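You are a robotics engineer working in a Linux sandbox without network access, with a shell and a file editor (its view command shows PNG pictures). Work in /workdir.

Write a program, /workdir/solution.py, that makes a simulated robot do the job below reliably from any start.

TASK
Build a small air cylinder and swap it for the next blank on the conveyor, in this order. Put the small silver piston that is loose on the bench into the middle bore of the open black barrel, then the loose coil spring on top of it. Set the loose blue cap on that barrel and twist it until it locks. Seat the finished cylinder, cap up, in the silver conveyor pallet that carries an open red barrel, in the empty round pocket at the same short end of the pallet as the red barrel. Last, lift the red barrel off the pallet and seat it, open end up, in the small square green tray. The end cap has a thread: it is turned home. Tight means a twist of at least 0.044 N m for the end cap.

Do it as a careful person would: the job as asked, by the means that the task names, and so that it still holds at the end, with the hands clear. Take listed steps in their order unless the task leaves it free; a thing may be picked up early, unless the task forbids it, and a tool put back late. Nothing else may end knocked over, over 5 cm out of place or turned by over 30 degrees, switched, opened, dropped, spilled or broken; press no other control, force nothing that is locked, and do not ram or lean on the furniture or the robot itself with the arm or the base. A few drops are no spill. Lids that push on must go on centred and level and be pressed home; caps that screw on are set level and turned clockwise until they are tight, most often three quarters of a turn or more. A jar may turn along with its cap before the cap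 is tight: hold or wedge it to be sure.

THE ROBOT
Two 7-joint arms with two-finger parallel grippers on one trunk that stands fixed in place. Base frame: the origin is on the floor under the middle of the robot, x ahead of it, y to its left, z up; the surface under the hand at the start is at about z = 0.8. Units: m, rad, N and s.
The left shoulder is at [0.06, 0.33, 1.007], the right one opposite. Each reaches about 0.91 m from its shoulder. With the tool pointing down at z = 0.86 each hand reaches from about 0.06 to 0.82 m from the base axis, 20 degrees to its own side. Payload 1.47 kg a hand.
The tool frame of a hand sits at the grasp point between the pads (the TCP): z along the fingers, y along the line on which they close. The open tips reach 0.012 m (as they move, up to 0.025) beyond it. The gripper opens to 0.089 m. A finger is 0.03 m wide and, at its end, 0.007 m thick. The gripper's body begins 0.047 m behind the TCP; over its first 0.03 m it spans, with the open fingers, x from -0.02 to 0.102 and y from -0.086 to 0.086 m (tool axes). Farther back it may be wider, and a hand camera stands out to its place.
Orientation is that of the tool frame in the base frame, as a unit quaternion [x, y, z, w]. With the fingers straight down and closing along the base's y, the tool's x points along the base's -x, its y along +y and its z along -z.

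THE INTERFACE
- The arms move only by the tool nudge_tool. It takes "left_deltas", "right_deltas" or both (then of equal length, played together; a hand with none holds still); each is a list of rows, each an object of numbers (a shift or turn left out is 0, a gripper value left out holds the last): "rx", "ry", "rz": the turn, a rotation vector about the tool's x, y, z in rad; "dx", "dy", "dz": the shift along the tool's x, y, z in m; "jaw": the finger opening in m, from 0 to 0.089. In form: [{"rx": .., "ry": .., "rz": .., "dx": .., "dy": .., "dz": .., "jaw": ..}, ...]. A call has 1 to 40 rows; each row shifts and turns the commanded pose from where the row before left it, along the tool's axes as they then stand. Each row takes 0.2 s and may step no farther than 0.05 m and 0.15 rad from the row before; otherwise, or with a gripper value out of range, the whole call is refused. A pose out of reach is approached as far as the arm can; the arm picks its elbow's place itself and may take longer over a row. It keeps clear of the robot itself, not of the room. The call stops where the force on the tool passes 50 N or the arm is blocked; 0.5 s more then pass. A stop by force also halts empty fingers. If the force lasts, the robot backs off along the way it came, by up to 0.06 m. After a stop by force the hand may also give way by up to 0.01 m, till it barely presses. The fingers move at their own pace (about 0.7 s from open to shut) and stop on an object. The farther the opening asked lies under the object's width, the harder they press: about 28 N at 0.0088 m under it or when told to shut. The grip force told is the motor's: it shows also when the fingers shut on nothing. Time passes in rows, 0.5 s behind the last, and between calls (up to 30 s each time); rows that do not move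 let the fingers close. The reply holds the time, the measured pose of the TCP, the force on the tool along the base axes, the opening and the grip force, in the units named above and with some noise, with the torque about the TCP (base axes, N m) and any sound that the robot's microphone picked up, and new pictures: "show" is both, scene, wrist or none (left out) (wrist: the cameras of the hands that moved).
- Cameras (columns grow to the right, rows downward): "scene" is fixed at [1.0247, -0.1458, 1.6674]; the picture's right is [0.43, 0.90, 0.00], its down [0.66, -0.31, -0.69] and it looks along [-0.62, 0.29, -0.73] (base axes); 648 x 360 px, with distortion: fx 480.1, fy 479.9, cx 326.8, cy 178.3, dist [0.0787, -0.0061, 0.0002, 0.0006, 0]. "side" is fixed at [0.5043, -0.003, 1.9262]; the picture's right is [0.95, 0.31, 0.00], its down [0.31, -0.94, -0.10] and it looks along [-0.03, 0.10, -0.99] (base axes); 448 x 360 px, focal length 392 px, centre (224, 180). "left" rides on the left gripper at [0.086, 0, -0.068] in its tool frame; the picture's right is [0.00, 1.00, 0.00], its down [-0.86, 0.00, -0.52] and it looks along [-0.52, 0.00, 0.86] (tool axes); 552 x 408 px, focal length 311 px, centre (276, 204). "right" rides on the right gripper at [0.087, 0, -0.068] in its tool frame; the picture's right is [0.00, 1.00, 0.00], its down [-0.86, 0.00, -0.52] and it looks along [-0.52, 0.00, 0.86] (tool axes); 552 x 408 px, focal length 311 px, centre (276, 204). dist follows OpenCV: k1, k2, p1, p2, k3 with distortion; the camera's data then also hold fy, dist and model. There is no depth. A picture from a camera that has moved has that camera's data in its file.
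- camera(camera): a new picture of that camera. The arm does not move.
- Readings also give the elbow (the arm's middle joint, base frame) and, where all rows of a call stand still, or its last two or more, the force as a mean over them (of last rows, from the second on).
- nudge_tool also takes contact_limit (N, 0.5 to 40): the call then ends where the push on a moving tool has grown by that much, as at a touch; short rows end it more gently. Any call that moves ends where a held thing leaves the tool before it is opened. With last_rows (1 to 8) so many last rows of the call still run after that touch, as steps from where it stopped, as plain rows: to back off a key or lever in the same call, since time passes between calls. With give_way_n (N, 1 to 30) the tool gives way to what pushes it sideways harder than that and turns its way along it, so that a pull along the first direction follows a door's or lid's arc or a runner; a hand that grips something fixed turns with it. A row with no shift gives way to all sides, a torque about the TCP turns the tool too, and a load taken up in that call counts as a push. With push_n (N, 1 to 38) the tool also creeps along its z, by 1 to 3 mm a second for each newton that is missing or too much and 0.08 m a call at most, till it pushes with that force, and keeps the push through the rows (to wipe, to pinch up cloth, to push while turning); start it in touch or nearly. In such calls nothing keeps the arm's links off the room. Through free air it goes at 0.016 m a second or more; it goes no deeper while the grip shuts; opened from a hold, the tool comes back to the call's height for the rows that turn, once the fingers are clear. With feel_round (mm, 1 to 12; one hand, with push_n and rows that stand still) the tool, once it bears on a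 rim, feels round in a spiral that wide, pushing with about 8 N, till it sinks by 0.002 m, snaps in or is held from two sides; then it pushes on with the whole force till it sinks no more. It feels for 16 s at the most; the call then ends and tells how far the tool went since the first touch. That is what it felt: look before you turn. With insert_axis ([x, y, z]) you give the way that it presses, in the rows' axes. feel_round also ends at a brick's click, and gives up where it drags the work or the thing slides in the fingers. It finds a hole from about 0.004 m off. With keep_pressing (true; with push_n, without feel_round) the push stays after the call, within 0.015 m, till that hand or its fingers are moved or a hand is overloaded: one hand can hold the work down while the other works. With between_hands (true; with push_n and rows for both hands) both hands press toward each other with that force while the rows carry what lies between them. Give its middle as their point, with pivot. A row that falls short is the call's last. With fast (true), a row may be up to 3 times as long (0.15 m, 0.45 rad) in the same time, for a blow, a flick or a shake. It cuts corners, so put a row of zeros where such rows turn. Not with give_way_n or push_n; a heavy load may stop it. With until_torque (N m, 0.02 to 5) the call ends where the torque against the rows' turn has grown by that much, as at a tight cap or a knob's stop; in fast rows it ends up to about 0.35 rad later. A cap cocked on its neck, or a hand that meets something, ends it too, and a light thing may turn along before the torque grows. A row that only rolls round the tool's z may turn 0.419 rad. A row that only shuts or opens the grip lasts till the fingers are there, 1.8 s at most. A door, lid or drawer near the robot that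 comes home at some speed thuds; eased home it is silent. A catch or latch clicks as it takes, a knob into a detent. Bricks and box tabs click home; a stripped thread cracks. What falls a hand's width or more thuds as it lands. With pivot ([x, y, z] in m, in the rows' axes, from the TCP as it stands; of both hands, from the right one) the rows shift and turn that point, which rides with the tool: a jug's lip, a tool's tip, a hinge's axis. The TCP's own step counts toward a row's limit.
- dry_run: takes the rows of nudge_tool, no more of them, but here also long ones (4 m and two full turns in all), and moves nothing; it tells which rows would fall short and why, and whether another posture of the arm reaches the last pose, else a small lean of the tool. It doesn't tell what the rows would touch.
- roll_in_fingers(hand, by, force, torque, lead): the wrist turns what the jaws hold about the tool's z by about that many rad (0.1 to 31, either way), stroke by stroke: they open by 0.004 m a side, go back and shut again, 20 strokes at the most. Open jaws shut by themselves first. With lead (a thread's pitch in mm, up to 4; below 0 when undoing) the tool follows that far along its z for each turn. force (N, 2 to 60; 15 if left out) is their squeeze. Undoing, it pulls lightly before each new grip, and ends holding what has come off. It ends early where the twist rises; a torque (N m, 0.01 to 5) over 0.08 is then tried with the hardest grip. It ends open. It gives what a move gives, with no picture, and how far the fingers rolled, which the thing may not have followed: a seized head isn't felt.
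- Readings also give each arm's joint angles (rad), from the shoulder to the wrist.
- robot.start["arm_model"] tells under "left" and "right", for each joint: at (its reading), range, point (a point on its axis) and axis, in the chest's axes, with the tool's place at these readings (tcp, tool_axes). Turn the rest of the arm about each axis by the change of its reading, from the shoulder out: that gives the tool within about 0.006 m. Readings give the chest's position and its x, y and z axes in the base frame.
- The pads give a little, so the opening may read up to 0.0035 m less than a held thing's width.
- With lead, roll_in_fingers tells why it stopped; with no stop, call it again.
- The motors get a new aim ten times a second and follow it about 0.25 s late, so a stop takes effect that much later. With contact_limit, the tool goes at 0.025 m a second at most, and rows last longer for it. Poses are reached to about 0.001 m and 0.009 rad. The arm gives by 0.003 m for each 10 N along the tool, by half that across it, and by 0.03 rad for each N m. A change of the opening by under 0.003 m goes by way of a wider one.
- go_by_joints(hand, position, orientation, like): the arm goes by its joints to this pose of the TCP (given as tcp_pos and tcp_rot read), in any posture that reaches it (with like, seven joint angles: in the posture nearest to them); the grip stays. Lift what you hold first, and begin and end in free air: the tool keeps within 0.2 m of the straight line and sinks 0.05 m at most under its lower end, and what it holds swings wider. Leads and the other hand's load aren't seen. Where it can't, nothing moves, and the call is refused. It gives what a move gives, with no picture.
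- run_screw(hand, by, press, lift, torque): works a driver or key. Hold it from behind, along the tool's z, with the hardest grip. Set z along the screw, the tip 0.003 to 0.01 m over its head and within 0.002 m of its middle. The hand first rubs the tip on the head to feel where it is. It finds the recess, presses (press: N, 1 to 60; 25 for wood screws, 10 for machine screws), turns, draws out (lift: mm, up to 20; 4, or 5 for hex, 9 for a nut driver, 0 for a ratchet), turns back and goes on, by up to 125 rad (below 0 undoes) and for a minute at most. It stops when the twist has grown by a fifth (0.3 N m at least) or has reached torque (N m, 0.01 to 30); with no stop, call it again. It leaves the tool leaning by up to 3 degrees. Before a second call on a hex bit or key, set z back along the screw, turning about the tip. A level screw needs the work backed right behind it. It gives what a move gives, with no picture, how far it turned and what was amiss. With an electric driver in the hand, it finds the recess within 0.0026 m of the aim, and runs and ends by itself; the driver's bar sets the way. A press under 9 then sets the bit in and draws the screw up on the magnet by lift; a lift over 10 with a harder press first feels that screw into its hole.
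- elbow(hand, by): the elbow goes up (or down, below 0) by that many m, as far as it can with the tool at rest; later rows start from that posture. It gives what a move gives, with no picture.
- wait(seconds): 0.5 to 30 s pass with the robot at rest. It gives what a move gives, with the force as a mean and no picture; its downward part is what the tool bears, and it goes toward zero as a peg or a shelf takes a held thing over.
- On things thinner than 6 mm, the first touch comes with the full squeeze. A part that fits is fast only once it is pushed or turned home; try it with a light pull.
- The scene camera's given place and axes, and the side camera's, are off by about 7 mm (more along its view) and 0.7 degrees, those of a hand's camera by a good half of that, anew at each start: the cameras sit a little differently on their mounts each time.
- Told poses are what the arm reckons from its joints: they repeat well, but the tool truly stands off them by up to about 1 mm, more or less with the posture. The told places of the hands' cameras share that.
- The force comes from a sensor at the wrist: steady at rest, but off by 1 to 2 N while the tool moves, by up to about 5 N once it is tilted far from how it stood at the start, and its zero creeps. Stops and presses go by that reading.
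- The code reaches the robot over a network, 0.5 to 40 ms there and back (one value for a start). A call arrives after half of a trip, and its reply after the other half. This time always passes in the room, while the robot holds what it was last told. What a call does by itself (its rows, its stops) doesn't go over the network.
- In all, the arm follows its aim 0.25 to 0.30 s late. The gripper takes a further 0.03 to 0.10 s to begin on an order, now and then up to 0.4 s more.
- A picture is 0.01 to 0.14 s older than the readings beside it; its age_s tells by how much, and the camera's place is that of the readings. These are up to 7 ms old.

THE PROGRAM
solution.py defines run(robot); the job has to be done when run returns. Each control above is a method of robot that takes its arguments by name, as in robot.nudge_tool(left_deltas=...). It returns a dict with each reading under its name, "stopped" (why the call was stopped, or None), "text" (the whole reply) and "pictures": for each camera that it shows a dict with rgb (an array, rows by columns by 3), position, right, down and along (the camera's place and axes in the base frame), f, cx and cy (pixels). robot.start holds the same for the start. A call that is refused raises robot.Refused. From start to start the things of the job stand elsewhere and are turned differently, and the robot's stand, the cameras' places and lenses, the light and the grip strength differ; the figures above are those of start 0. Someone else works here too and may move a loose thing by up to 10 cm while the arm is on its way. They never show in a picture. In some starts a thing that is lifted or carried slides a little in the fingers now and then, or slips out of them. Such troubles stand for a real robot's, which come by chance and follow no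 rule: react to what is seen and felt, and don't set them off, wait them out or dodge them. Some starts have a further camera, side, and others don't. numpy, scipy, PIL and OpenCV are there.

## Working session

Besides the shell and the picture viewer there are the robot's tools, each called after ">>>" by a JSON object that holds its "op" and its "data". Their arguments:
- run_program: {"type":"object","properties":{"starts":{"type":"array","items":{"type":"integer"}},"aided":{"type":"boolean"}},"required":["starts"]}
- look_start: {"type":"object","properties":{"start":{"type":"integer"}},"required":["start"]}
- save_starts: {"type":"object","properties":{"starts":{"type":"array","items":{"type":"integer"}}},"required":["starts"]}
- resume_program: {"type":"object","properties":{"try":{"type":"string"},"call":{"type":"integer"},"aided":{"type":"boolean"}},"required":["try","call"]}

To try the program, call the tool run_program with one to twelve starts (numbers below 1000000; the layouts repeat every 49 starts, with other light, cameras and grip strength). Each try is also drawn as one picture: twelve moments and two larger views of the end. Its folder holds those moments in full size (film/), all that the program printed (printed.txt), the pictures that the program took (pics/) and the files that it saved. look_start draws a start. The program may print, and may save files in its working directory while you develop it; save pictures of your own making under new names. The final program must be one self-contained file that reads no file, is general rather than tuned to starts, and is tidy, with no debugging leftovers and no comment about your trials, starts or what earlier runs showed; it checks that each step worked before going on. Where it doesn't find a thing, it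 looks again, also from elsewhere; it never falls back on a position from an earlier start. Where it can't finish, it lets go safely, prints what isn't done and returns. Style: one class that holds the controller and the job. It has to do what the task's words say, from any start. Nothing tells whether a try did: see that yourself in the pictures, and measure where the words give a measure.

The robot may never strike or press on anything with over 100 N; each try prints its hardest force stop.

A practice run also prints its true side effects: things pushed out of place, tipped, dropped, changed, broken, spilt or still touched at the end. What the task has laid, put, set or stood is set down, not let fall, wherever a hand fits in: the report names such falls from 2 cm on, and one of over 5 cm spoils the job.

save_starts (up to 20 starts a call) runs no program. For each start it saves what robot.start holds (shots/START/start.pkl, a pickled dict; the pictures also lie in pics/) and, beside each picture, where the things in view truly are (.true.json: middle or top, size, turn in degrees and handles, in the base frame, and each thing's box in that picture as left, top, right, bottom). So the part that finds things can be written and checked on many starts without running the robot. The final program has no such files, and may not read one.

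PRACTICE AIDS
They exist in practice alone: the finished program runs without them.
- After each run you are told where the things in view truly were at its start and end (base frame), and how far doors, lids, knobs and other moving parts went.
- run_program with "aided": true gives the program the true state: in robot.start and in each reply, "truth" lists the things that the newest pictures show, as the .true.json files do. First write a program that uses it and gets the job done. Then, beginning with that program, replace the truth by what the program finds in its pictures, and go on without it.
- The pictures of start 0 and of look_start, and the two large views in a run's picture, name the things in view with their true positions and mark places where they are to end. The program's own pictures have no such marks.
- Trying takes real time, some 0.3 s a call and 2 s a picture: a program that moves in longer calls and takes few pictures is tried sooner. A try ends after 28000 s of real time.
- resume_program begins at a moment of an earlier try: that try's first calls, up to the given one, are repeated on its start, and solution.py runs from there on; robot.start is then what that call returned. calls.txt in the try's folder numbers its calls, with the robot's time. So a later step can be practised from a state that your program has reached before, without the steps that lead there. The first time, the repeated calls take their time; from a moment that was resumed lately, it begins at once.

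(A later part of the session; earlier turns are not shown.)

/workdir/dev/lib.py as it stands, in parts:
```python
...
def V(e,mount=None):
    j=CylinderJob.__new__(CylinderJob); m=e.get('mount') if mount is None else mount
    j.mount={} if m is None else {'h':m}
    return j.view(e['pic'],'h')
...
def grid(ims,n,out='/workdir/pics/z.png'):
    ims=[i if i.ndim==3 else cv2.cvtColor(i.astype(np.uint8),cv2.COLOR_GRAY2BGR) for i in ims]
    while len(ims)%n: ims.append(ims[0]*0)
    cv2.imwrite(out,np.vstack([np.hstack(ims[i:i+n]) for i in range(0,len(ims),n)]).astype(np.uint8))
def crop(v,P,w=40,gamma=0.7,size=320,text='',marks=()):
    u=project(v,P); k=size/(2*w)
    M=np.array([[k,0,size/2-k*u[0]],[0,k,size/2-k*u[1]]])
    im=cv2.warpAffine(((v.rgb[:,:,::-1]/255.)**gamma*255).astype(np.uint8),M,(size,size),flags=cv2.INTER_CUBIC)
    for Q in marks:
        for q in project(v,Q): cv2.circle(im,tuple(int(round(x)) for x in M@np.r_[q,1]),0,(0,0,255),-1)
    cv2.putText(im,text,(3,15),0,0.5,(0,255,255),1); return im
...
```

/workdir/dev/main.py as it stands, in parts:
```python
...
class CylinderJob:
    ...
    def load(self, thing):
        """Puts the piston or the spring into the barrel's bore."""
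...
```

View /workdir/pics/z.png

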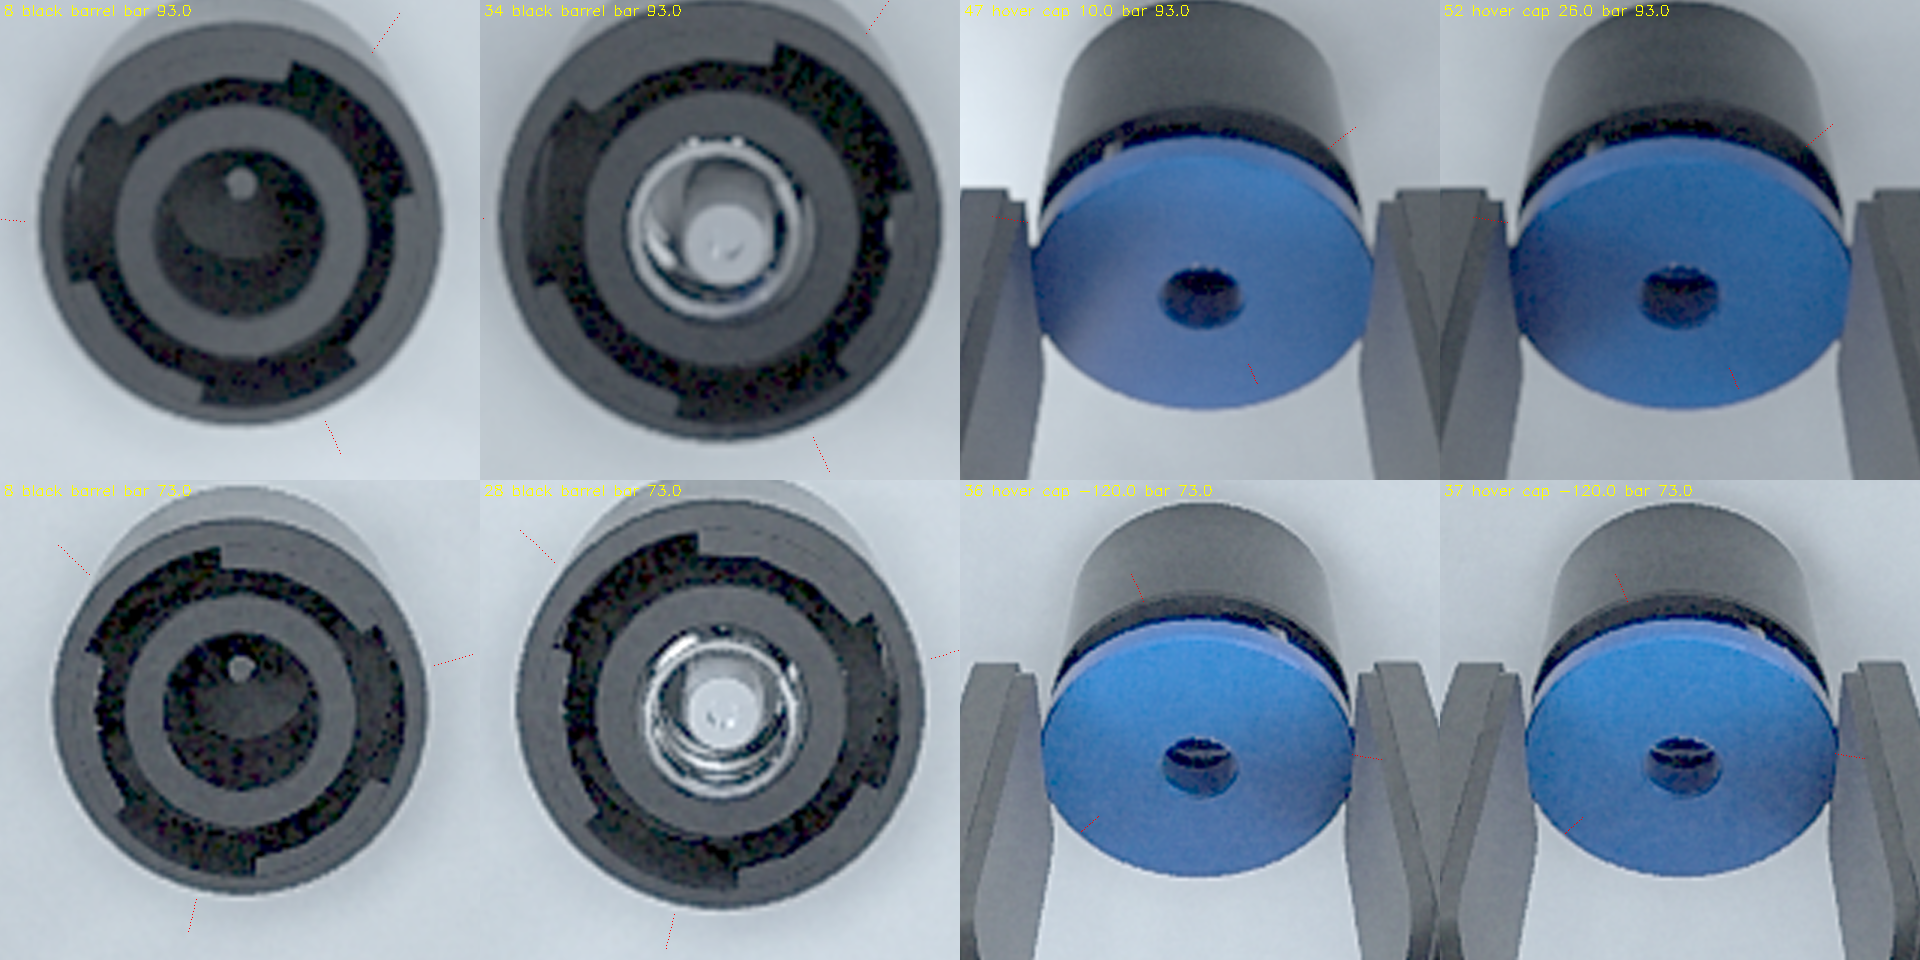

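```bash
cd /workdir; for f in e5 e6 e7 e8; do echo "== $f"; cat dev/$f.py; done; for r in 009_start0 010_start0 010_start2 010_start3 011_start0 011_start2 011_start3; do echo "=== $r"; ls runs/$r; done
```

```text
== e5
def run(robot):
    b = Base(robot); h='right'; Z=np.array([0,0,1.])
    try:
        B=np.array([0.367,-0.074,0.857])
        b.move(h,B+0.01*Z,down(0))
        b.move(h,[0.38,-0.1,1.05])
        b.move(h,[0.40,-0.03,1.05],down(-1.57,1.57),hold=2)
        b.move('left',[0.40,0.2,1.2],down(2.3))
        b.move('left',[0.40,0.2,1.2],down(4.71,-0.4))
        b.move('left',[0.40,0.045,1.10],down(4.71,-0.78),hold=2); b.look('left','under')
        b.move('left',[0.40,0.03,1.125],down(4.71,-0.2),hold=2); b.look('left','side')
        b.move('left',[0.40,0.25,1.2],down(4.0))
        b.move(h,[0.38,-0.1,1.05],down(0))
        b.move(h,B+0.03*Z,hold=2)
        b.move(h,b.cmd[h][0]+B-b.pose(h)[0],hold=2)
        for i in range(13):
            b.move(h,B,down(-np.radians(10*i)),hold=1,tag=None)
            b.move(h,b.cmd[h][0]+B-b.pose(h)[0],hold=1,tag=None)
            b.move(h,b.cmd[h][0]-0.01*Z,step=0.001,contact_limit=2,tag=f'peck {10*i}')
            z=b.pose(h)[0][2]
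            b.move(h,b.cmd[h][0]+(B[2]-z)*Z,tag=None)
        b.look(h); b.tell('end cap','narrow-bore barrel')
    finally:
        b.save()
== e6
def run(robot):
    b = Base(robot); h='right'; Z=np.array([0,0,1.])
    try:
        b.look(h); b.tell('end cap','narrow-bore barrel')
        for F,n in ((3,2),(8,3),(15,5),(25,3)):
            b.nudge(h,[{'dz':0.0}]*5,push_n=F); b.st(h,f'push {F}')
            for i in range(n):
                b.nudge(h,[{'rz':0.07}]*3+[{'rz':0.0}]*3,push_n=F); b.st(h,f'turn {i}')
                b.look(h,'turn'); b.tell('end cap','narrow-bore barrel')
        b.cmd[h]=b.pose(h)
        b.move(h,b.cmd[h][0]+0.005*Z)
        b.jaw(h,0.05); b.move(h,b.cmd[h][0]+0.06*Z); b.look(h,'after'); b.tell('end cap','narrow-bore barrel')
    finally:
        b.save()
== e7
def run(robot):
    b = Base(robot); h='right'; Z=np.array([0,0,1.])
    def rel():
        c,k=b.truth[('end cap',False)],b.truth[('narrow-bore barrel',False)]
        b.say('     rel',(c['yaw']-k['yaw'])%120-120,'cap',c['centre'],c['tilt'],'bar',k['centre'],k['yaw'])
        return c['yaw']-k['yaw']
    try:
        B=b.T('narrow-bore barrel'); 
        want,F={367:(-56,12),416:(-70,20),425:(-83,30)}[int(round(B[0]*1000))]
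        c=b.T('end cap'); c[2]=0.8
        for i in range(2):
            b.move(h,c+0.1*Z,down(-0.5),jaw=0.05); b.look(h); c=b.T('end cap'); c[2]=0.8
        b.settle(h,c+(0.0045+tip(0.04))*Z,n=1)
        b.jaw(h,0.028); b.look(h,'cap')
        b.move(h,b.cmd[h][0]+0.06*Z,hold=2)
        for i in range(2):
            B=b.T('narrow-bore barrel'); B[2]=0.8
            b.move(h,B+(0.06+tip(0.04))*Z,hold=2); b.look(h)
        d=(want-rel()+60)%120-60
        b.move(h,B+(0.034+tip(0.04))*Z,down(-0.5+np.radians(d)),hold=2)
        b.settle(h,B+(0.034+tip(0.04))*Z,n=2); b.look(h,'hover'); rel()
        b.move(h,b.cmd[h][0]-0.012*Z,step=0.001,contact_limit=3,tag='on'); b.look(h,'on'); rel()
        b.nudge(h,[{'dz':0.0}]*5,push_n=F); b.st(h,f'push {F}'); b.look(h); rel()
        for tq,n in ((0.02,10),(0.03,10),(0.03,10),(0.05,10),(0.08,10),(0.12,10),(0.2,10)):
            b.nudge(h,[{'rz':0.035}]*n,push_n=F,until_torque=tq); b.st(h,f'turn {tq}')
            b.look(h,'turn'); rel()
        b.jaw(h,0.05); b.cmd[h]=b.pose(h); b.move(h,b.cmd[h][0]+0.06*Z); b.look(h,'after'); rel()
    finally:
        b.save()
== e8
def run(robot):
    b = Base(robot); h='right'; Z=np.array([0,0,1.])
    def rel():
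        c,k=b.truth[('end cap',False)],b.truth[('narrow-bore barrel',False)]
        b.say('     rel',(c['yaw']-k['yaw'])%120-120,'cap',c['centre'],c['tilt'],'bar',k['centre'],k['yaw'])
        return c['yaw']-k['yaw']
    try:
        B=b.T('narrow-bore barrel'); 
        want,F,mode={367:(-66,20,'top'),416:(-80,20,'top'),425:(-72,20,'rim')}[int(round(B[0]*1000))]
        c=b.T('end cap'); c[2]=0.8
        for i in range(2):
            b.move(h,c+0.1*Z,down(-0.5),jaw=0.05); b.look(h); c=b.T('end cap'); c[2]=0.8
        b.settle(h,c+(0.0045+tip(0.04))*Z,n=1)
        b.jaw(h,0.028)
        b.move(h,b.cmd[h][0]+0.06*Z,hold=2)
        for i in range(2):
            B=b.T('narrow-bore barrel'); B[2]=0.8
            b.move(h,B+(0.06+tip(0.04))*Z,hold=2); b.look(h)
        d=(want-rel()+60)%120-60
        b.move(h,B+(0.034+tip(0.04))*Z,down(-0.5+np.radians(d)),hold=2)
        b.settle(h,B+(0.034+tip(0.04))*Z,n=2)
        b.move(h,b.cmd[h][0]-0.012*Z,step=0.001,contact_limit=3,tag='on'); b.look(h,'on'); rel()
        b.jaw(h,0.05); p=b.pose(h)[0]
        b.move(h,p+0.01*Z); b.look(h,'on'); rel()
        b.jaw(h,0.022)
        b.move(h,b.cmd[h][0]-0.012*Z,step=0.001,contact_limit=2,tag='touch top'); p=b.pose(h)[0]
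        if mode=='rim':
            b.move(h,p+0.003*Z); b.jaw(h,0.048); b.move(h,p-0.0033*Z); b.jaw(h,0.028); p=b.pose(h)[0]
        for tq,n in ((0.02,8),(0.03,8),(0.04,8),(0.04,8),(0.05,8),(0.06,8),(0.08,8),(0.1,8),(0.13,8),(0.03,-8),(0.05,-8),(0.07,-8),(0.03,-8),(0.1,-8),(0.03,-8)):
            b.move(h,p,tag=None)
            b.nudge(h,[{'dz':0.0}]*6+[{'rz':0.035*np.sign(n)}]*abs(n),push_n=F,until_torque=tq); b.st(h,f'turn {tq} {n}')
            b.cmd[h]=b.pose(h)
            b.look(h,'turn'); rel()
        b.jaw(h,0.05); b.cmd[h]=b.pose(h); b.move(h,b.cmd[h][0]+0.06*Z); b.look(h,'after'); rel()
    finally:
        b.save()
=== 009_start0
calls.txt
film
film.png
log.pkl
pics
printed.txt
say.txt
solution.py
=== 010_start0
calls.txt
film
film.png
log.pkl
pics
printed.txt
say.txt
solution.py
=== 010_start2
calls.txt
film
film.png
log.pkl
pics
printed.txt
say.txt
solution.py
=== 010_start3
calls.txt
film
film.png
log.pkl
pics
printed.txt
say.txt
solution.py
=== 011_start0
calls.txt
film
film.png
log.pkl
pics
printed.txt
say.txt
solution.py
=== 011_start2
calls.txt
film
film.png
log.pkl
pics
printed.txt
say.txt
solution.py
=== 011_start3
calls.txt
film
film.png
log.pkl
pics
printed.txt
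say.txt
solution.py
```

```bash
cd /workdir; grep -h "PECK cap" -r runs/01[2-6]*/say.txt -H | cut -c1-120; cat runs/011_start0/say.txt | cut -c1-170 | head -70
```

```text
move 2.2 [0.3183, -0.2001, 0.9003] [0.249, 0.969, 0.0, -0.003] F [-0.1, -0.4, -0.2] M [0.06, -0.01, 0.0] 0.0501 0.0  
move 3.0 [0.3185, -0.2001, 0.9006] [0.248, 0.969, 0.001, -0.003] F [0.0, -0.2, -0.1] M [0.03, 0.0, 0.0] 0.0501 0.0  
settle 0 [-0.2  0.2  0.2]
jaw 0.028 8.4 [0.3187, -0.1998, 0.8285] [0.248, 0.969, 0.001, -0.003] F [-0.2, -0.2, 0.2] M [0.04, -0.02, 0.0] 0.0396 28.0  
move 9.8 [0.3183, -0.2, 0.8887] [0.248, 0.969, 0.001, -0.003] F [0.1, -0.2, -0.4] M [0.03, 0.02, 0.0] 0.0396 28.4  
move 11.6 [0.3667, -0.0734, 0.8837] [0.248, 0.969, 0.001, -0.003] F [-0.1, -0.1, -0.3] M [0.02, -0.01, 0.0] 0.0396 27.7  
move 12.8 [0.3667, -0.0735, 0.8838] [0.248, 0.969, 0.001, -0.003] F [-0.2, -0.2, -0.4] M [0.03, -0.02, 0.0] 0.0396 27.9  
     rel -94.0 cap [0.367, -0.074, 0.859] 0 bar [0.367, -0.074, 0.812] -116.0
move 14.6 [0.3669, -0.0742, 0.8574] [0.008, 1.0, 0.0, -0.001] F [0.3, 0.3, -0.1] M [-0.03, 0.05, -0.01] 0.0396 28.2  
settle 0 [ 0.  -0.2 -0.4]
on 18.7 [0.367, -0.0739, 0.8498] [0.008, 1.0, 0.0, -0.002] F [-0.1, 0.0, 0.2] M [-0.01, -0.02, 0.0] 0.0396 28.1 stopped in row 12 (right hand): the force on the tool chan
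     rel -66.0 cap [0.367, -0.074, 0.825] 0 bar [0.367, -0.074, 0.813] -116.0
jaw 0.05 20.3 [0.367, -0.0739, 0.8498] [0.006, 1.0, 0.0, -0.002] F [-0.1, 0.2, 0.0] M [-0.03, -0.01, 0.0] 0.0495 0.1  
move 21.1 [0.3664, -0.074, 0.8602] [0.006, 1.0, 0.001, -0.001] F [-0.5, 0.0, -0.2] M [0.01, -0.07, -0.01] 0.0495 0.0  
     rel -66.0 cap [0.367, -0.074, 0.825] 0 bar [0.367, -0.074, 0.812] -116.0
jaw 0.022 22.7 [0.3664, -0.0741, 0.8601] [0.006, 1.0, 0.001, -0.002] F [-0.4, -0.3, -0.4] M [0.04, -0.05, -0.01] 0.0216 0.0  
touch top 24.8 [0.3668, -0.0738, 0.8546] [0.006, 1.0, 0.0, -0.001] F [0.0, -0.3, 0.4] M [0.04, 0.0, 0.0] 0.0216 0.0 stopped in row 7 (right hand): the force on the tool c
turn 0.02 8 29.7 [0.3696, -0.0717, 0.8541] [0.148, 0.989, 0.005, 0.001] F [-3.2, -2.1, 20.8] M [-0.2, 0.12, 0.01] 0.0219 0.9  
     rel -81.0 cap [0.37, -0.071, 0.825] 0 bar [0.37, -0.071, 0.812] -117.0
turn 0.03 8 34.6 [0.3685, -0.0727, 0.8545] [0.281, 0.96, 0.007, 0.003] F [-0.8, -0.9, 2.8] M [-0.02, 0.04, -0.01] 0.0216 0.6 stopped in row 14 (right hand): the torque gr
     rel -96.0 cap [0.369, -0.072, 0.825] 0 bar [0.369, -0.072, 0.812] -118.0
turn 0.04 8 40.4 [0.3694, -0.071, 0.8536] [0.411, 0.912, 0.01, 0.005] F [-0.9, -3.1, 21.0] M [-0.32, 0.2, 0.0] 0.0225 1.9  
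     rel -109.0 cap [0.371, -0.07, 0.825] 1 bar [0.371, -0.07, 0.812] -121.0
turn 0.04 8 43.5 [0.3683, -0.0718, 0.8544] [0.434, 0.901, 0.015, 0.006] F [0.1, 0.6, 2.5] M [-0.08, -0.01, 0.0] 0.0216 0.1 stopped in row 9 (right hand): the torque grew 
     rel -111.0 cap [0.37, -0.071, 0.825] 1 bar [0.37, -0.071, 0.813] -122.0
turn 0.05 8 46.4 [0.3686, -0.073, 0.8545] [0.442, 0.897, 0.014, 0.006] F [-0.8, -0.4, 3.0] M [-0.08, 0.06, -0.01] 0.0216 0.4 stopped in row 8 (right hand): the torque gre
     rel -111.0 cap [0.37, -0.072, 0.825] 0 bar [0.37, -0.072, 0.812] -123.0
turn 0.06 8 49.4 [0.3691, -0.0722, 0.8542] [0.449, 0.893, 0.012, 0.006] F [-0.6, -0.1, 3.5] M [-0.08, 0.11, -0.01] 0.0216 0.3 stopped in row 8 (right hand): the torque gr
     rel -111.0 cap [0.37, -0.072, 0.825] 0 bar [0.37, -0.072, 0.812] -124.0
turn 0.08 8 52.4 [0.3693, -0.0719, 0.8544] [0.456, 0.89, 0.01, 0.006] F [-0.8, -0.5, 3.1] M [-0.04, 0.08, 0.0] 0.0216 0.6 stopped in row 9 (right hand): the torque grew b
     rel -110.0 cap [0.371, -0.071, 0.825] 0 bar [0.371, -0.071, 0.812] -125.0
turn 0.1 8 55.4 [0.3688, -0.0721, 0.8544] [0.466, 0.885, 0.009, 0.006] F [-0.7, -0.5, 3.3] M [-0.03, 0.1, -0.01] 0.0216 0.5 stopped in row 9 (right hand): the torque grew
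     rel -111.0 cap [0.37, -0.072, 0.825] 0 bar [0.37, -0.072, 0.812] -126.0
turn 0.13 8 59.3 [0.3699, -0.0722, 0.8543] [0.517, 0.856, 0.009, 0.007] F [-0.6, -0.7, 2.7] M [-0.03, 0.11, 0.0] 0.0216 0.7 stopped in row 11 (right hand): the torque gre
     rel -111.0 cap [0.371, -0.072, 0.825] 0 bar [0.371, -0.072, 0.812] -132.0
turn 0.03 -8 62.2 [0.3685, -0.0722, 0.8542] [0.511, 0.859, 0.006, 0.005] F [-0.7, -1.0, 2.9] M [0.0, 0.07, 0.01] 0.0216 0.8 stopped in row 8 (right hand): the torque grew
     rel -109.0 cap [0.369, -0.072, 0.825] 0 bar [0.369, -0.072, 0.812] -133.0
turn 0.05 -8 65.1 [0.3689, -0.0719, 0.8544] [0.509, 0.861, 0.006, 0.004] F [-0.2, 0.0, 2.2] M [-0.12, 0.12, -0.01] 0.0216 0.1 stopped in row 8 (right hand): the torque gr
     rel -107.0 cap [0.37, -0.072, 0.825] 0 bar [0.37, -0.072, 0.812] -134.0
turn 0.07 -8 68.3 [0.3683, -0.0724, 0.8543] [0.486, 0.874, 0.005, 0.002] F [-0.4, -0.4, 2.4] M [-0.09, 0.09, -0.01] 0.0216 0.5 stopped in row 9 (right hand): the torque g
     rel -105.0 cap [0.369, -0.072, 0.825] 0 bar [0.369, -0.072, 0.812] -133.0
turn 0.03 -8 71.2 [0.3691, -0.0724, 0.8544] [0.483, 0.875, 0.003, 0.003] F [-0.4, -1.0, 2.0] M [0.04, 0.05, 0.0] 0.0216 0.4 stopped in row 8 (right hand): the torque grew
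     rel -103.0 cap [0.37, -0.072, 0.825] 0 bar [0.37, -0.072, 0.812] -134.0
turn 0.1 -8 75.8 [0.37, -0.071, 0.8541] [0.359, 0.933, 0.007, 0.006] F [-1.4, -2.7, 20.3] M [-0.34, 0.26, -0.02] 0.0225 2.0  
     rel -89.0 cap [0.371, -0.07, 0.825] 1 bar [0.371, -0.07, 0.812] -132.0
turn 0.03 -8 78.7 [0.3689, -0.0723, 0.8547] [0.355, 0.935, 0.01, 0.006] F [-0.1, 0.8, 2.9] M [-0.1, 0.03, -0.01] 0.0216 0.1 stopped in row 8 (right hand): the torque grew
     rel -89.0 cap [0.37, -0.07, 0.825] 1 bar [0.37, -0.07, 0.813] -132.0
jaw 0.05 80.5 [0.369, -0.0723, 0.8538] [0.355, 0.935, 0.011, 0.007] F [0.2, -0.1, -0.1] M [0.02, 0.04, 0.0] 0.0495 0.1  
move 81.5 [0.3692, -0.0722, 0.9145] [0.355, 0.935, 0.011, 0.007] F [0.2, 0.4, 0.3] M [-0.04, 0.04, 0.0] 0.0495 0.1  
     rel -87.0 cap [0.368, -0.073, 0.825] 0 bar [0.368, -0.073, 0.812] -131.0
```

```bash
cd /workdir; for r in 008_start0 009_start0; do echo == $r; cut -c1-150 runs/$r/say.txt | head -60; done; for r in 010_start0 010_start2 010_start3 011_start2 011_start3; do echo == $r; grep -A1 "^on " runs/$r/say.txt | cut -c1-140; done; python3 - <<'E'
import pickle
L=pickle.load(open('runs/008_start0/log.pkl','rb'))
print([(i,e['tag']) for i,e in enumerate(L)])
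E
```

```text
== 008_start0
move 129.9 [0.3676, -0.0749, 0.8665] [0.001, 1.0, 0.001, 0.002] F [0.3, -0.2, 0.0] M [0.04, 0.04, 0.0] 0.0399 24.6  
move 131.5 [0.38, -0.1012, 1.0498] [0.001, 1.0, 0.0, 0.002] F [0.3, 0.0, -0.3] M [0.02, 0.05, 0.0] 0.0399 24.5  
move 135.4 [0.4008, -0.0313, 1.0503] [0.5, 0.5, 0.5, -0.5] F [-2.5, 0.0, -1.7] M [0.29, 0.03, -0.31] 0.0399 24.6  
move 139.4 [0.4005, 0.2003, 1.2007] [0.914, -0.407, -0.001, 0.002] F [0.1, 0.1, -0.2] M [-0.01, 0.0, 0.0] 0.0888 0.1  
move 143.7 [0.4005, 0.2001, 1.2008] [0.693, 0.693, -0.143, 0.139] F [0.4, 0.3, -0.2] M [-0.04, 0.04, -0.01] 0.0888 0.1  
move 145.7 [0.3997, 0.0449, 1.1004] [0.655, 0.655, -0.268, 0.267] F [-0.3, 0.7, -0.5] M [-0.12, -0.03, 0.03] 0.0888 0.1  
move 147.7 [0.3996, 0.0302, 1.1257] [0.705, 0.702, -0.073, 0.069] F [0.0, 0.5, 0.2] M [-0.05, 0.01, -0.01] 0.0888 0.0  
move 149.5 [0.4006, 0.2507, 1.2004] [0.91, 0.414, -0.001, 0.002] F [0.1, 0.1, -0.4] M [0.0, 0.0, 0.0] 0.0888 0.1  
move 153.1 [0.38, -0.1009, 1.0503] [0.0, 1.0, 0.002, 0.0] F [0.4, 0.0, -0.2] M [0.0, 0.06, 0.02] 0.0399 25.1  
move 155.1 [0.3671, -0.0749, 0.8871] [0.0, 1.0, 0.003, -0.002] F [0.3, -0.4, -0.1] M [0.06, 0.06, 0.01] 0.0399 24.8  
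move 156.3 [0.3677, -0.0743, 0.8565] [0.0, 1.0, 0.003, -0.002] F [0.2, 0.0, 0.1] M [0.0, 0.04, 0.01] 0.0399 24.9  
peck 0 159.9 [0.3667, -0.0736, 0.8537] [0.0, 1.0, 0.003, -0.002] F [0.4, 0.0, 0.7] M [0.01, 0.06, 0.01] 0.0399 24.6 stopped in row 6 (right hand): the
peck 10 164.6 [0.3669, -0.0734, 0.8544] [0.086, 0.996, 0.0, 0.002] F [0.1, 0.1, 1.1] M [0.0, 0.01, 0.01] 0.0393 23.5 stopped in row 6 (right hand): th
peck 20 169.2 [0.3673, -0.0734, 0.8541] [0.175, 0.985, 0.001, -0.001] F [0.2, 0.1, 0.2] M [-0.01, 0.01, 0.0] 0.0393 23.9 stopped in row 5 (right hand)
peck 30 174.0 [0.3677, -0.0741, 0.8541] [0.259, 0.966, -0.003, 0.003] F [0.0, -0.2, 0.5] M [0.01, 0.0, 0.01] 0.0393 23.4 stopped in row 7 (right hand)
peck 40 178.5 [0.3668, -0.0738, 0.8539] [0.341, 0.94, -0.001, -0.001] F [0.5, 0.1, 0.8] M [-0.02, 0.09, 0.0] 0.0393 24.0 stopped in row 5 (right hand)
peck 50 183.1 [0.3676, -0.0744, 0.8541] [0.423, 0.906, 0.002, -0.001] F [-0.1, -0.1, 1.4] M [-0.01, 0.01, 0.0] 0.0393 24.0 stopped in row 5 (right han
peck 60 187.5 [0.367, -0.0736, 0.8541] [0.499, 0.866, -0.001, 0.0] F [0.1, 0.1, 0.4] M [-0.03, 0.03, 0.01] 0.0393 23.9 stopped in row 5 (right hand): 
peck 70 192.2 [0.3676, -0.0734, 0.8543] [0.573, 0.82, 0.0, 0.0] F [-0.1, 0.1, 0.4] M [0.0, 0.0, 0.01] 0.0393 23.6 stopped in row 6 (right hand): the f
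peck 80 196.9 [0.3668, -0.0734, 0.8541] [0.644, 0.765, -0.001, -0.001] F [0.2, 0.1, 0.1] M [-0.02, 0.02, 0.01] 0.0393 24.1 stopped in row 6 (right han
peck 90 201.4 [0.3673, -0.0732, 0.8541] [0.707, 0.708, 0.0, 0.0] F [-0.2, -0.2, 0.1] M [0.01, -0.03, 0.0] 0.0393 23.9 stopped in row 5 (right hand): t
peck 100 206.7 [0.367, -0.0739, 0.8509] [0.767, 0.642, 0.0, 0.0] F [0.1, 0.8, 0.2] M [-0.09, 0.01, 0.0] 0.0393 23.7 stopped in row 9 (right hand): the
peck 110 211.9 [0.3669, -0.0739, 0.8508] [0.819, 0.574, 0.001, 0.001] F [0.3, -0.1, -0.1] M [0.01, 0.05, 0.0] 0.0393 24.0 stopped in row 9 (right hand
peck 120 217.3 [0.3669, -0.0738, 0.8509] [0.867, 0.498, 0.001, 0.0] F [0.2, 0.2, 0.7] M [-0.01, 0.03, 0.0] 0.0393 23.5 stopped in row 10 (right hand):
   TRUE end cap [0.367, -0.074, 0.832] 159.0 0
   TRUE narrow-bore barrel [0.367, -0.074, 0.819] -136.0 0
== 009_start0
   TRUE end cap [0.366, -0.074, 0.829] -117.0 0
   TRUE narrow-bore barrel [0.367, -0.074, 0.812] -116.0 0
push 3 219.0 [0.3669, -0.0736, 0.8577] [0.866, 0.5, 0.003, -0.002] F [0.6, 0.6, 2.1] M [0.01, -0.01, 0.01] 0.03 0.1  
turn 0 220.8 [0.3665, -0.0736, 0.8577] [0.913, 0.408, 0.002, 0.0] F [-0.3, -0.6, 3.4] M [-0.02, 0.04, 0.01] 0.03 0.2  
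   TRUE end cap [0.366, -0.074, 0.829] -129.0 0
   TRUE narrow-bore barrel [0.366, -0.074, 0.812] -117.0 0
turn 1 222.6 [0.3664, -0.0739, 0.8577] [0.952, 0.307, 0.003, 0.0] F [0.3, 0.5, 3.0] M [0.0, 0.06, 0.0] 0.03 0.4  
   TRUE end cap [0.366, -0.074, 0.829] -142.0 0
   TRUE narrow-bore barrel [0.366, -0.074, 0.812] -118.0 0
push 8 224.3 [0.3667, -0.0737, 0.8577] [0.952, 0.307, 0.003, 0.0] F [-1.1, -1.5, 7.4] M [-0.01, 0.13, 0.0] 0.03 0.3  
turn 0 226.0 [0.368, -0.0729, 0.8575] [0.978, 0.207, 0.005, -0.003] F [0.2, 0.0, 8.3] M [-0.05, 0.03, 0.0] 0.03 0.2  
   TRUE end cap [0.367, -0.072, 0.829] -154.0 0
   TRUE narrow-bore barrel [0.367, -0.073, 0.812] -125.0 0
turn 1 227.9 [0.3681, -0.0731, 0.8574] [0.995, 0.103, 0.002, -0.003] F [0.3, -0.8, 8.2] M [-0.07, 0.02, 0.0] 0.03 0.1  
   TRUE end cap [0.367, -0.073, 0.829] -166.0 0
   TRUE narrow-bore barrel [0.367, -0.073, 0.812] -125.0 0
turn 2 229.7 [0.3679, -0.0729, 0.8574] [1.0, -0.002, 0.003, -0.004] F [0.4, -0.5, 8.0] M [-0.12, 0.0, 0.01] 0.03 0.2  
   TRUE end cap [0.367, -0.072, 0.829] -178.0 0
   TRUE narrow-bore barrel [0.367, -0.073, 0.812] -125.0 0
push 15 231.3 [0.368, -0.0727, 0.8572] [1.0, -0.002, 0.004, -0.004] F [-1.1, -1.8, 15.7] M [-0.14, 0.04, 0.01] 0.0303 2.4  
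turn 0 233.1 [0.3672, -0.0722, 0.8539] [0.994, -0.108, 0.003, -0.003] F [-1.7, -0.9, 13.8] M [0.0, 0.1, 0.01] 0.0303 1.3  
   TRUE end cap [0.368, -0.071, 0.825] 171.0 0
   TRUE narrow-bore barrel [0.368, -0.071, 0.812] -133.0 0
turn 1 234.9 [0.368, -0.0719, 0.854] [0.978, -0.208, 0.002, -0.005] F [-2.4, -0.9, 14.8] M [-0.05, 0.12, 0.0] 0.0303 1.0  
   TRUE end cap [0.369, -0.071, 0.825] 160.0 0
   TRUE narrow-bore barrel [0.369, -0.071, 0.812] -133.0 0
turn 2 236.7 [0.3683, -0.0717, 0.8538] [0.951, -0.31, 0.003, -0.005] F [-2.0, -0.3, 15.1] M [-0.05, 0.09, 0.01] 0.0303 1.8  
   TRUE end cap [0.37, -0.071, 0.825] 147.0 0
   TRUE narrow-bore barrel [0.37, -0.071, 0.812] -134.0 0
turn 3 238.5 [0.3688, -0.0716, 0.8536] [0.913, -0.408, 0.0, -0.005] F [-1.2, 0.0, 14.5] M [0.0, 0.11, 0.0] 0.0303 0.9  
   TRUE end cap [0.37, -0.071, 0.825] 135.0 0
   TRUE narrow-bore barrel [0.37, -0.071, 0.812] -134.0 0
turn 4 240.3 [0.3691, -0.0714, 0.8535] [0.865, -0.501, 0.002, -0.006] F [0.0, 1.0, 14.2] M [0.02, 0.06, 0.01] 0.0309 1.7  
   TRUE end cap [0.371, -0.071, 0.825] 123.0 0
   TRUE narrow-bore barrel [0.371, -0.071, 0.812] -138.0 0
push 25 242.0 [0.3699, -0.0706, 0.853] [0.865, -0.502, 0.002, -0.005] F [-2.3, -2.8, 25.8] M [-0.18, 0.24, 0.0] 0.0312 3.3  
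turn 0 243.8 [0.3708, -0.0699, 0.8531] [0.807, -0.591, 0.001, -0.012] F [-0.4, -0.8, 24.1] M [-0.1, 0.05, 0.01] 0.0315 4.5  
   TRUE end cap [0.373, -0.069, 0.825] 111.0 0
   TRUE narrow-bore barrel [0.373, -0.069, 0.812] -150.0 0
turn 1 245.6 [0.3713, -0.0695, 0.8531] [0.741, -0.672, 0.003, -0.012] F [1.0, -0.9, 23.6] M [-0.05, -0.06, 0.01] 0.0315 5.8  
   TRUE end cap [0.373, -0.069, 0.825] 99.0 0
   TRUE narrow-bore barrel [0.374, -0.069, 0.812] -162.0 0
turn 2 247.4 [0.3718, -0.0693, 0.8531] [-0.665, 0.747, -0.002, 0.014] F [1.3, 0.2, 24.8] M [-0.03, 0.0, 0.02] 0.0321 5.3  
   TRUE end cap [0.374, -0.07, 0.825] 87.0 0
   TRUE narrow-bore barrel [0.374, -0.07, 0.812] -174.0 0
move 248.2 [0.3708, -0.0704, 0.8533] [-0.665, 0.747, -0.001, 0.011] F [2.0, 2.9, 15.3] M [0.01, 0.0, 0.01] 0.0309 1.9  
jaw 0.05 250.7 [0.3709, -0.0708, 0.854] [-0.665, 0.747, -0.001, 0.011] F [0.6, 0.0, -0.2] M [0.01, 0.1, 0.0] 0.0495 0.0  
move 251.6 [0.3678, -0.0736, 0.9032] [-0.665, 0.747, 0.001, 0.005] F [-0.1, 0.1, 0.0] M [-0.01, -0.01, 0.01] 0.0495 0.1  
   TRUE end cap [0.372, -0.071, 0.825] 87.0 0
   TRUE narrow-bore barrel [0.372, -0.071, 0.812] -174.0 0
== 010_start0
on 20.5 [0.3676, -0.074, 0.853] [-0.08, 0.997, 0.001, 0.0] F [-0.1, 0.0, 0.6] M [0.02, -0.03, 0.0] 0.0396 27.4 stopped in row 7 (right hand)
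     rel -56.0 cap [0.368, -0.074, 0.829] 0 bar [0.367, -0.074, 0.812] -116.0
== 010_start2
on 21.5 [0.4164, -0.0616, 0.85] [0.464, 0.886, -0.001, 0.0] F [0.0, -0.5, 0.5] M [0.03, 0.0, -0.01] 0.0395 25.1 stopped in row 12 (right han
     rel -70.0 cap [0.416, -0.062, 0.826] 0 bar [0.416, -0.062, 0.813] 73.0
== 010_start3
on 20.9 [0.425, 0.0021, 0.8498] [0.102, 0.995, 0.0, -0.001] F [0.2, 0.2, 0.6] M [-0.04, 0.02, 0.0] 0.0395 21.8 stopped in row 11 (right hand
     rel -83.0 cap [0.425, 0.002, 0.826] 0 bar [0.425, 0.002, 0.813] 10.0
== 011_start2
on 20.4 [0.4156, -0.0622, 0.8496] [0.54, 0.842, 0.0, 0.0] F [0.1, -0.1, 0.4] M [0.03, 0.01, 0.0] 0.0395 25.5 stopped in row 13 (right hand):
     rel -79.0 cap [0.416, -0.062, 0.825] 0 bar [0.416, -0.062, 0.812] 73.0
== 011_start3
on 18.0 [0.4253, 0.0026, 0.8532] [0.008, 1.0, 0.001, 0.0] F [0.1, 0.0, 0.2] M [0.02, -0.02, 0.0] 0.0395 21.7 stopped in row 8 (right hand): 
     rel -72.0 cap [0.426, 0.003, 0.829] 1 bar [0.425, 0.002, 0.812] 10.0
[(0, 'under'), (1, 'side'), (2, '')]
```

```bash
cd /workdir; cat > dev/t.py <<'E'
exec(open('/workdir/dev/lib.py').read())
L=load('008_start0')
ims=[]
for i in (0,1):
    e=L[i]; v=V(dict(e,mount=None))
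    P=np.array([0.4008, -0.0313+0.025, 1.0503])
    ims.append(crop(v,P,w=90,gamma=0.6,size=800,text=str(i)))
grid(ims,2)
E
python3 dev/t.py
```

```text
(no output)
```

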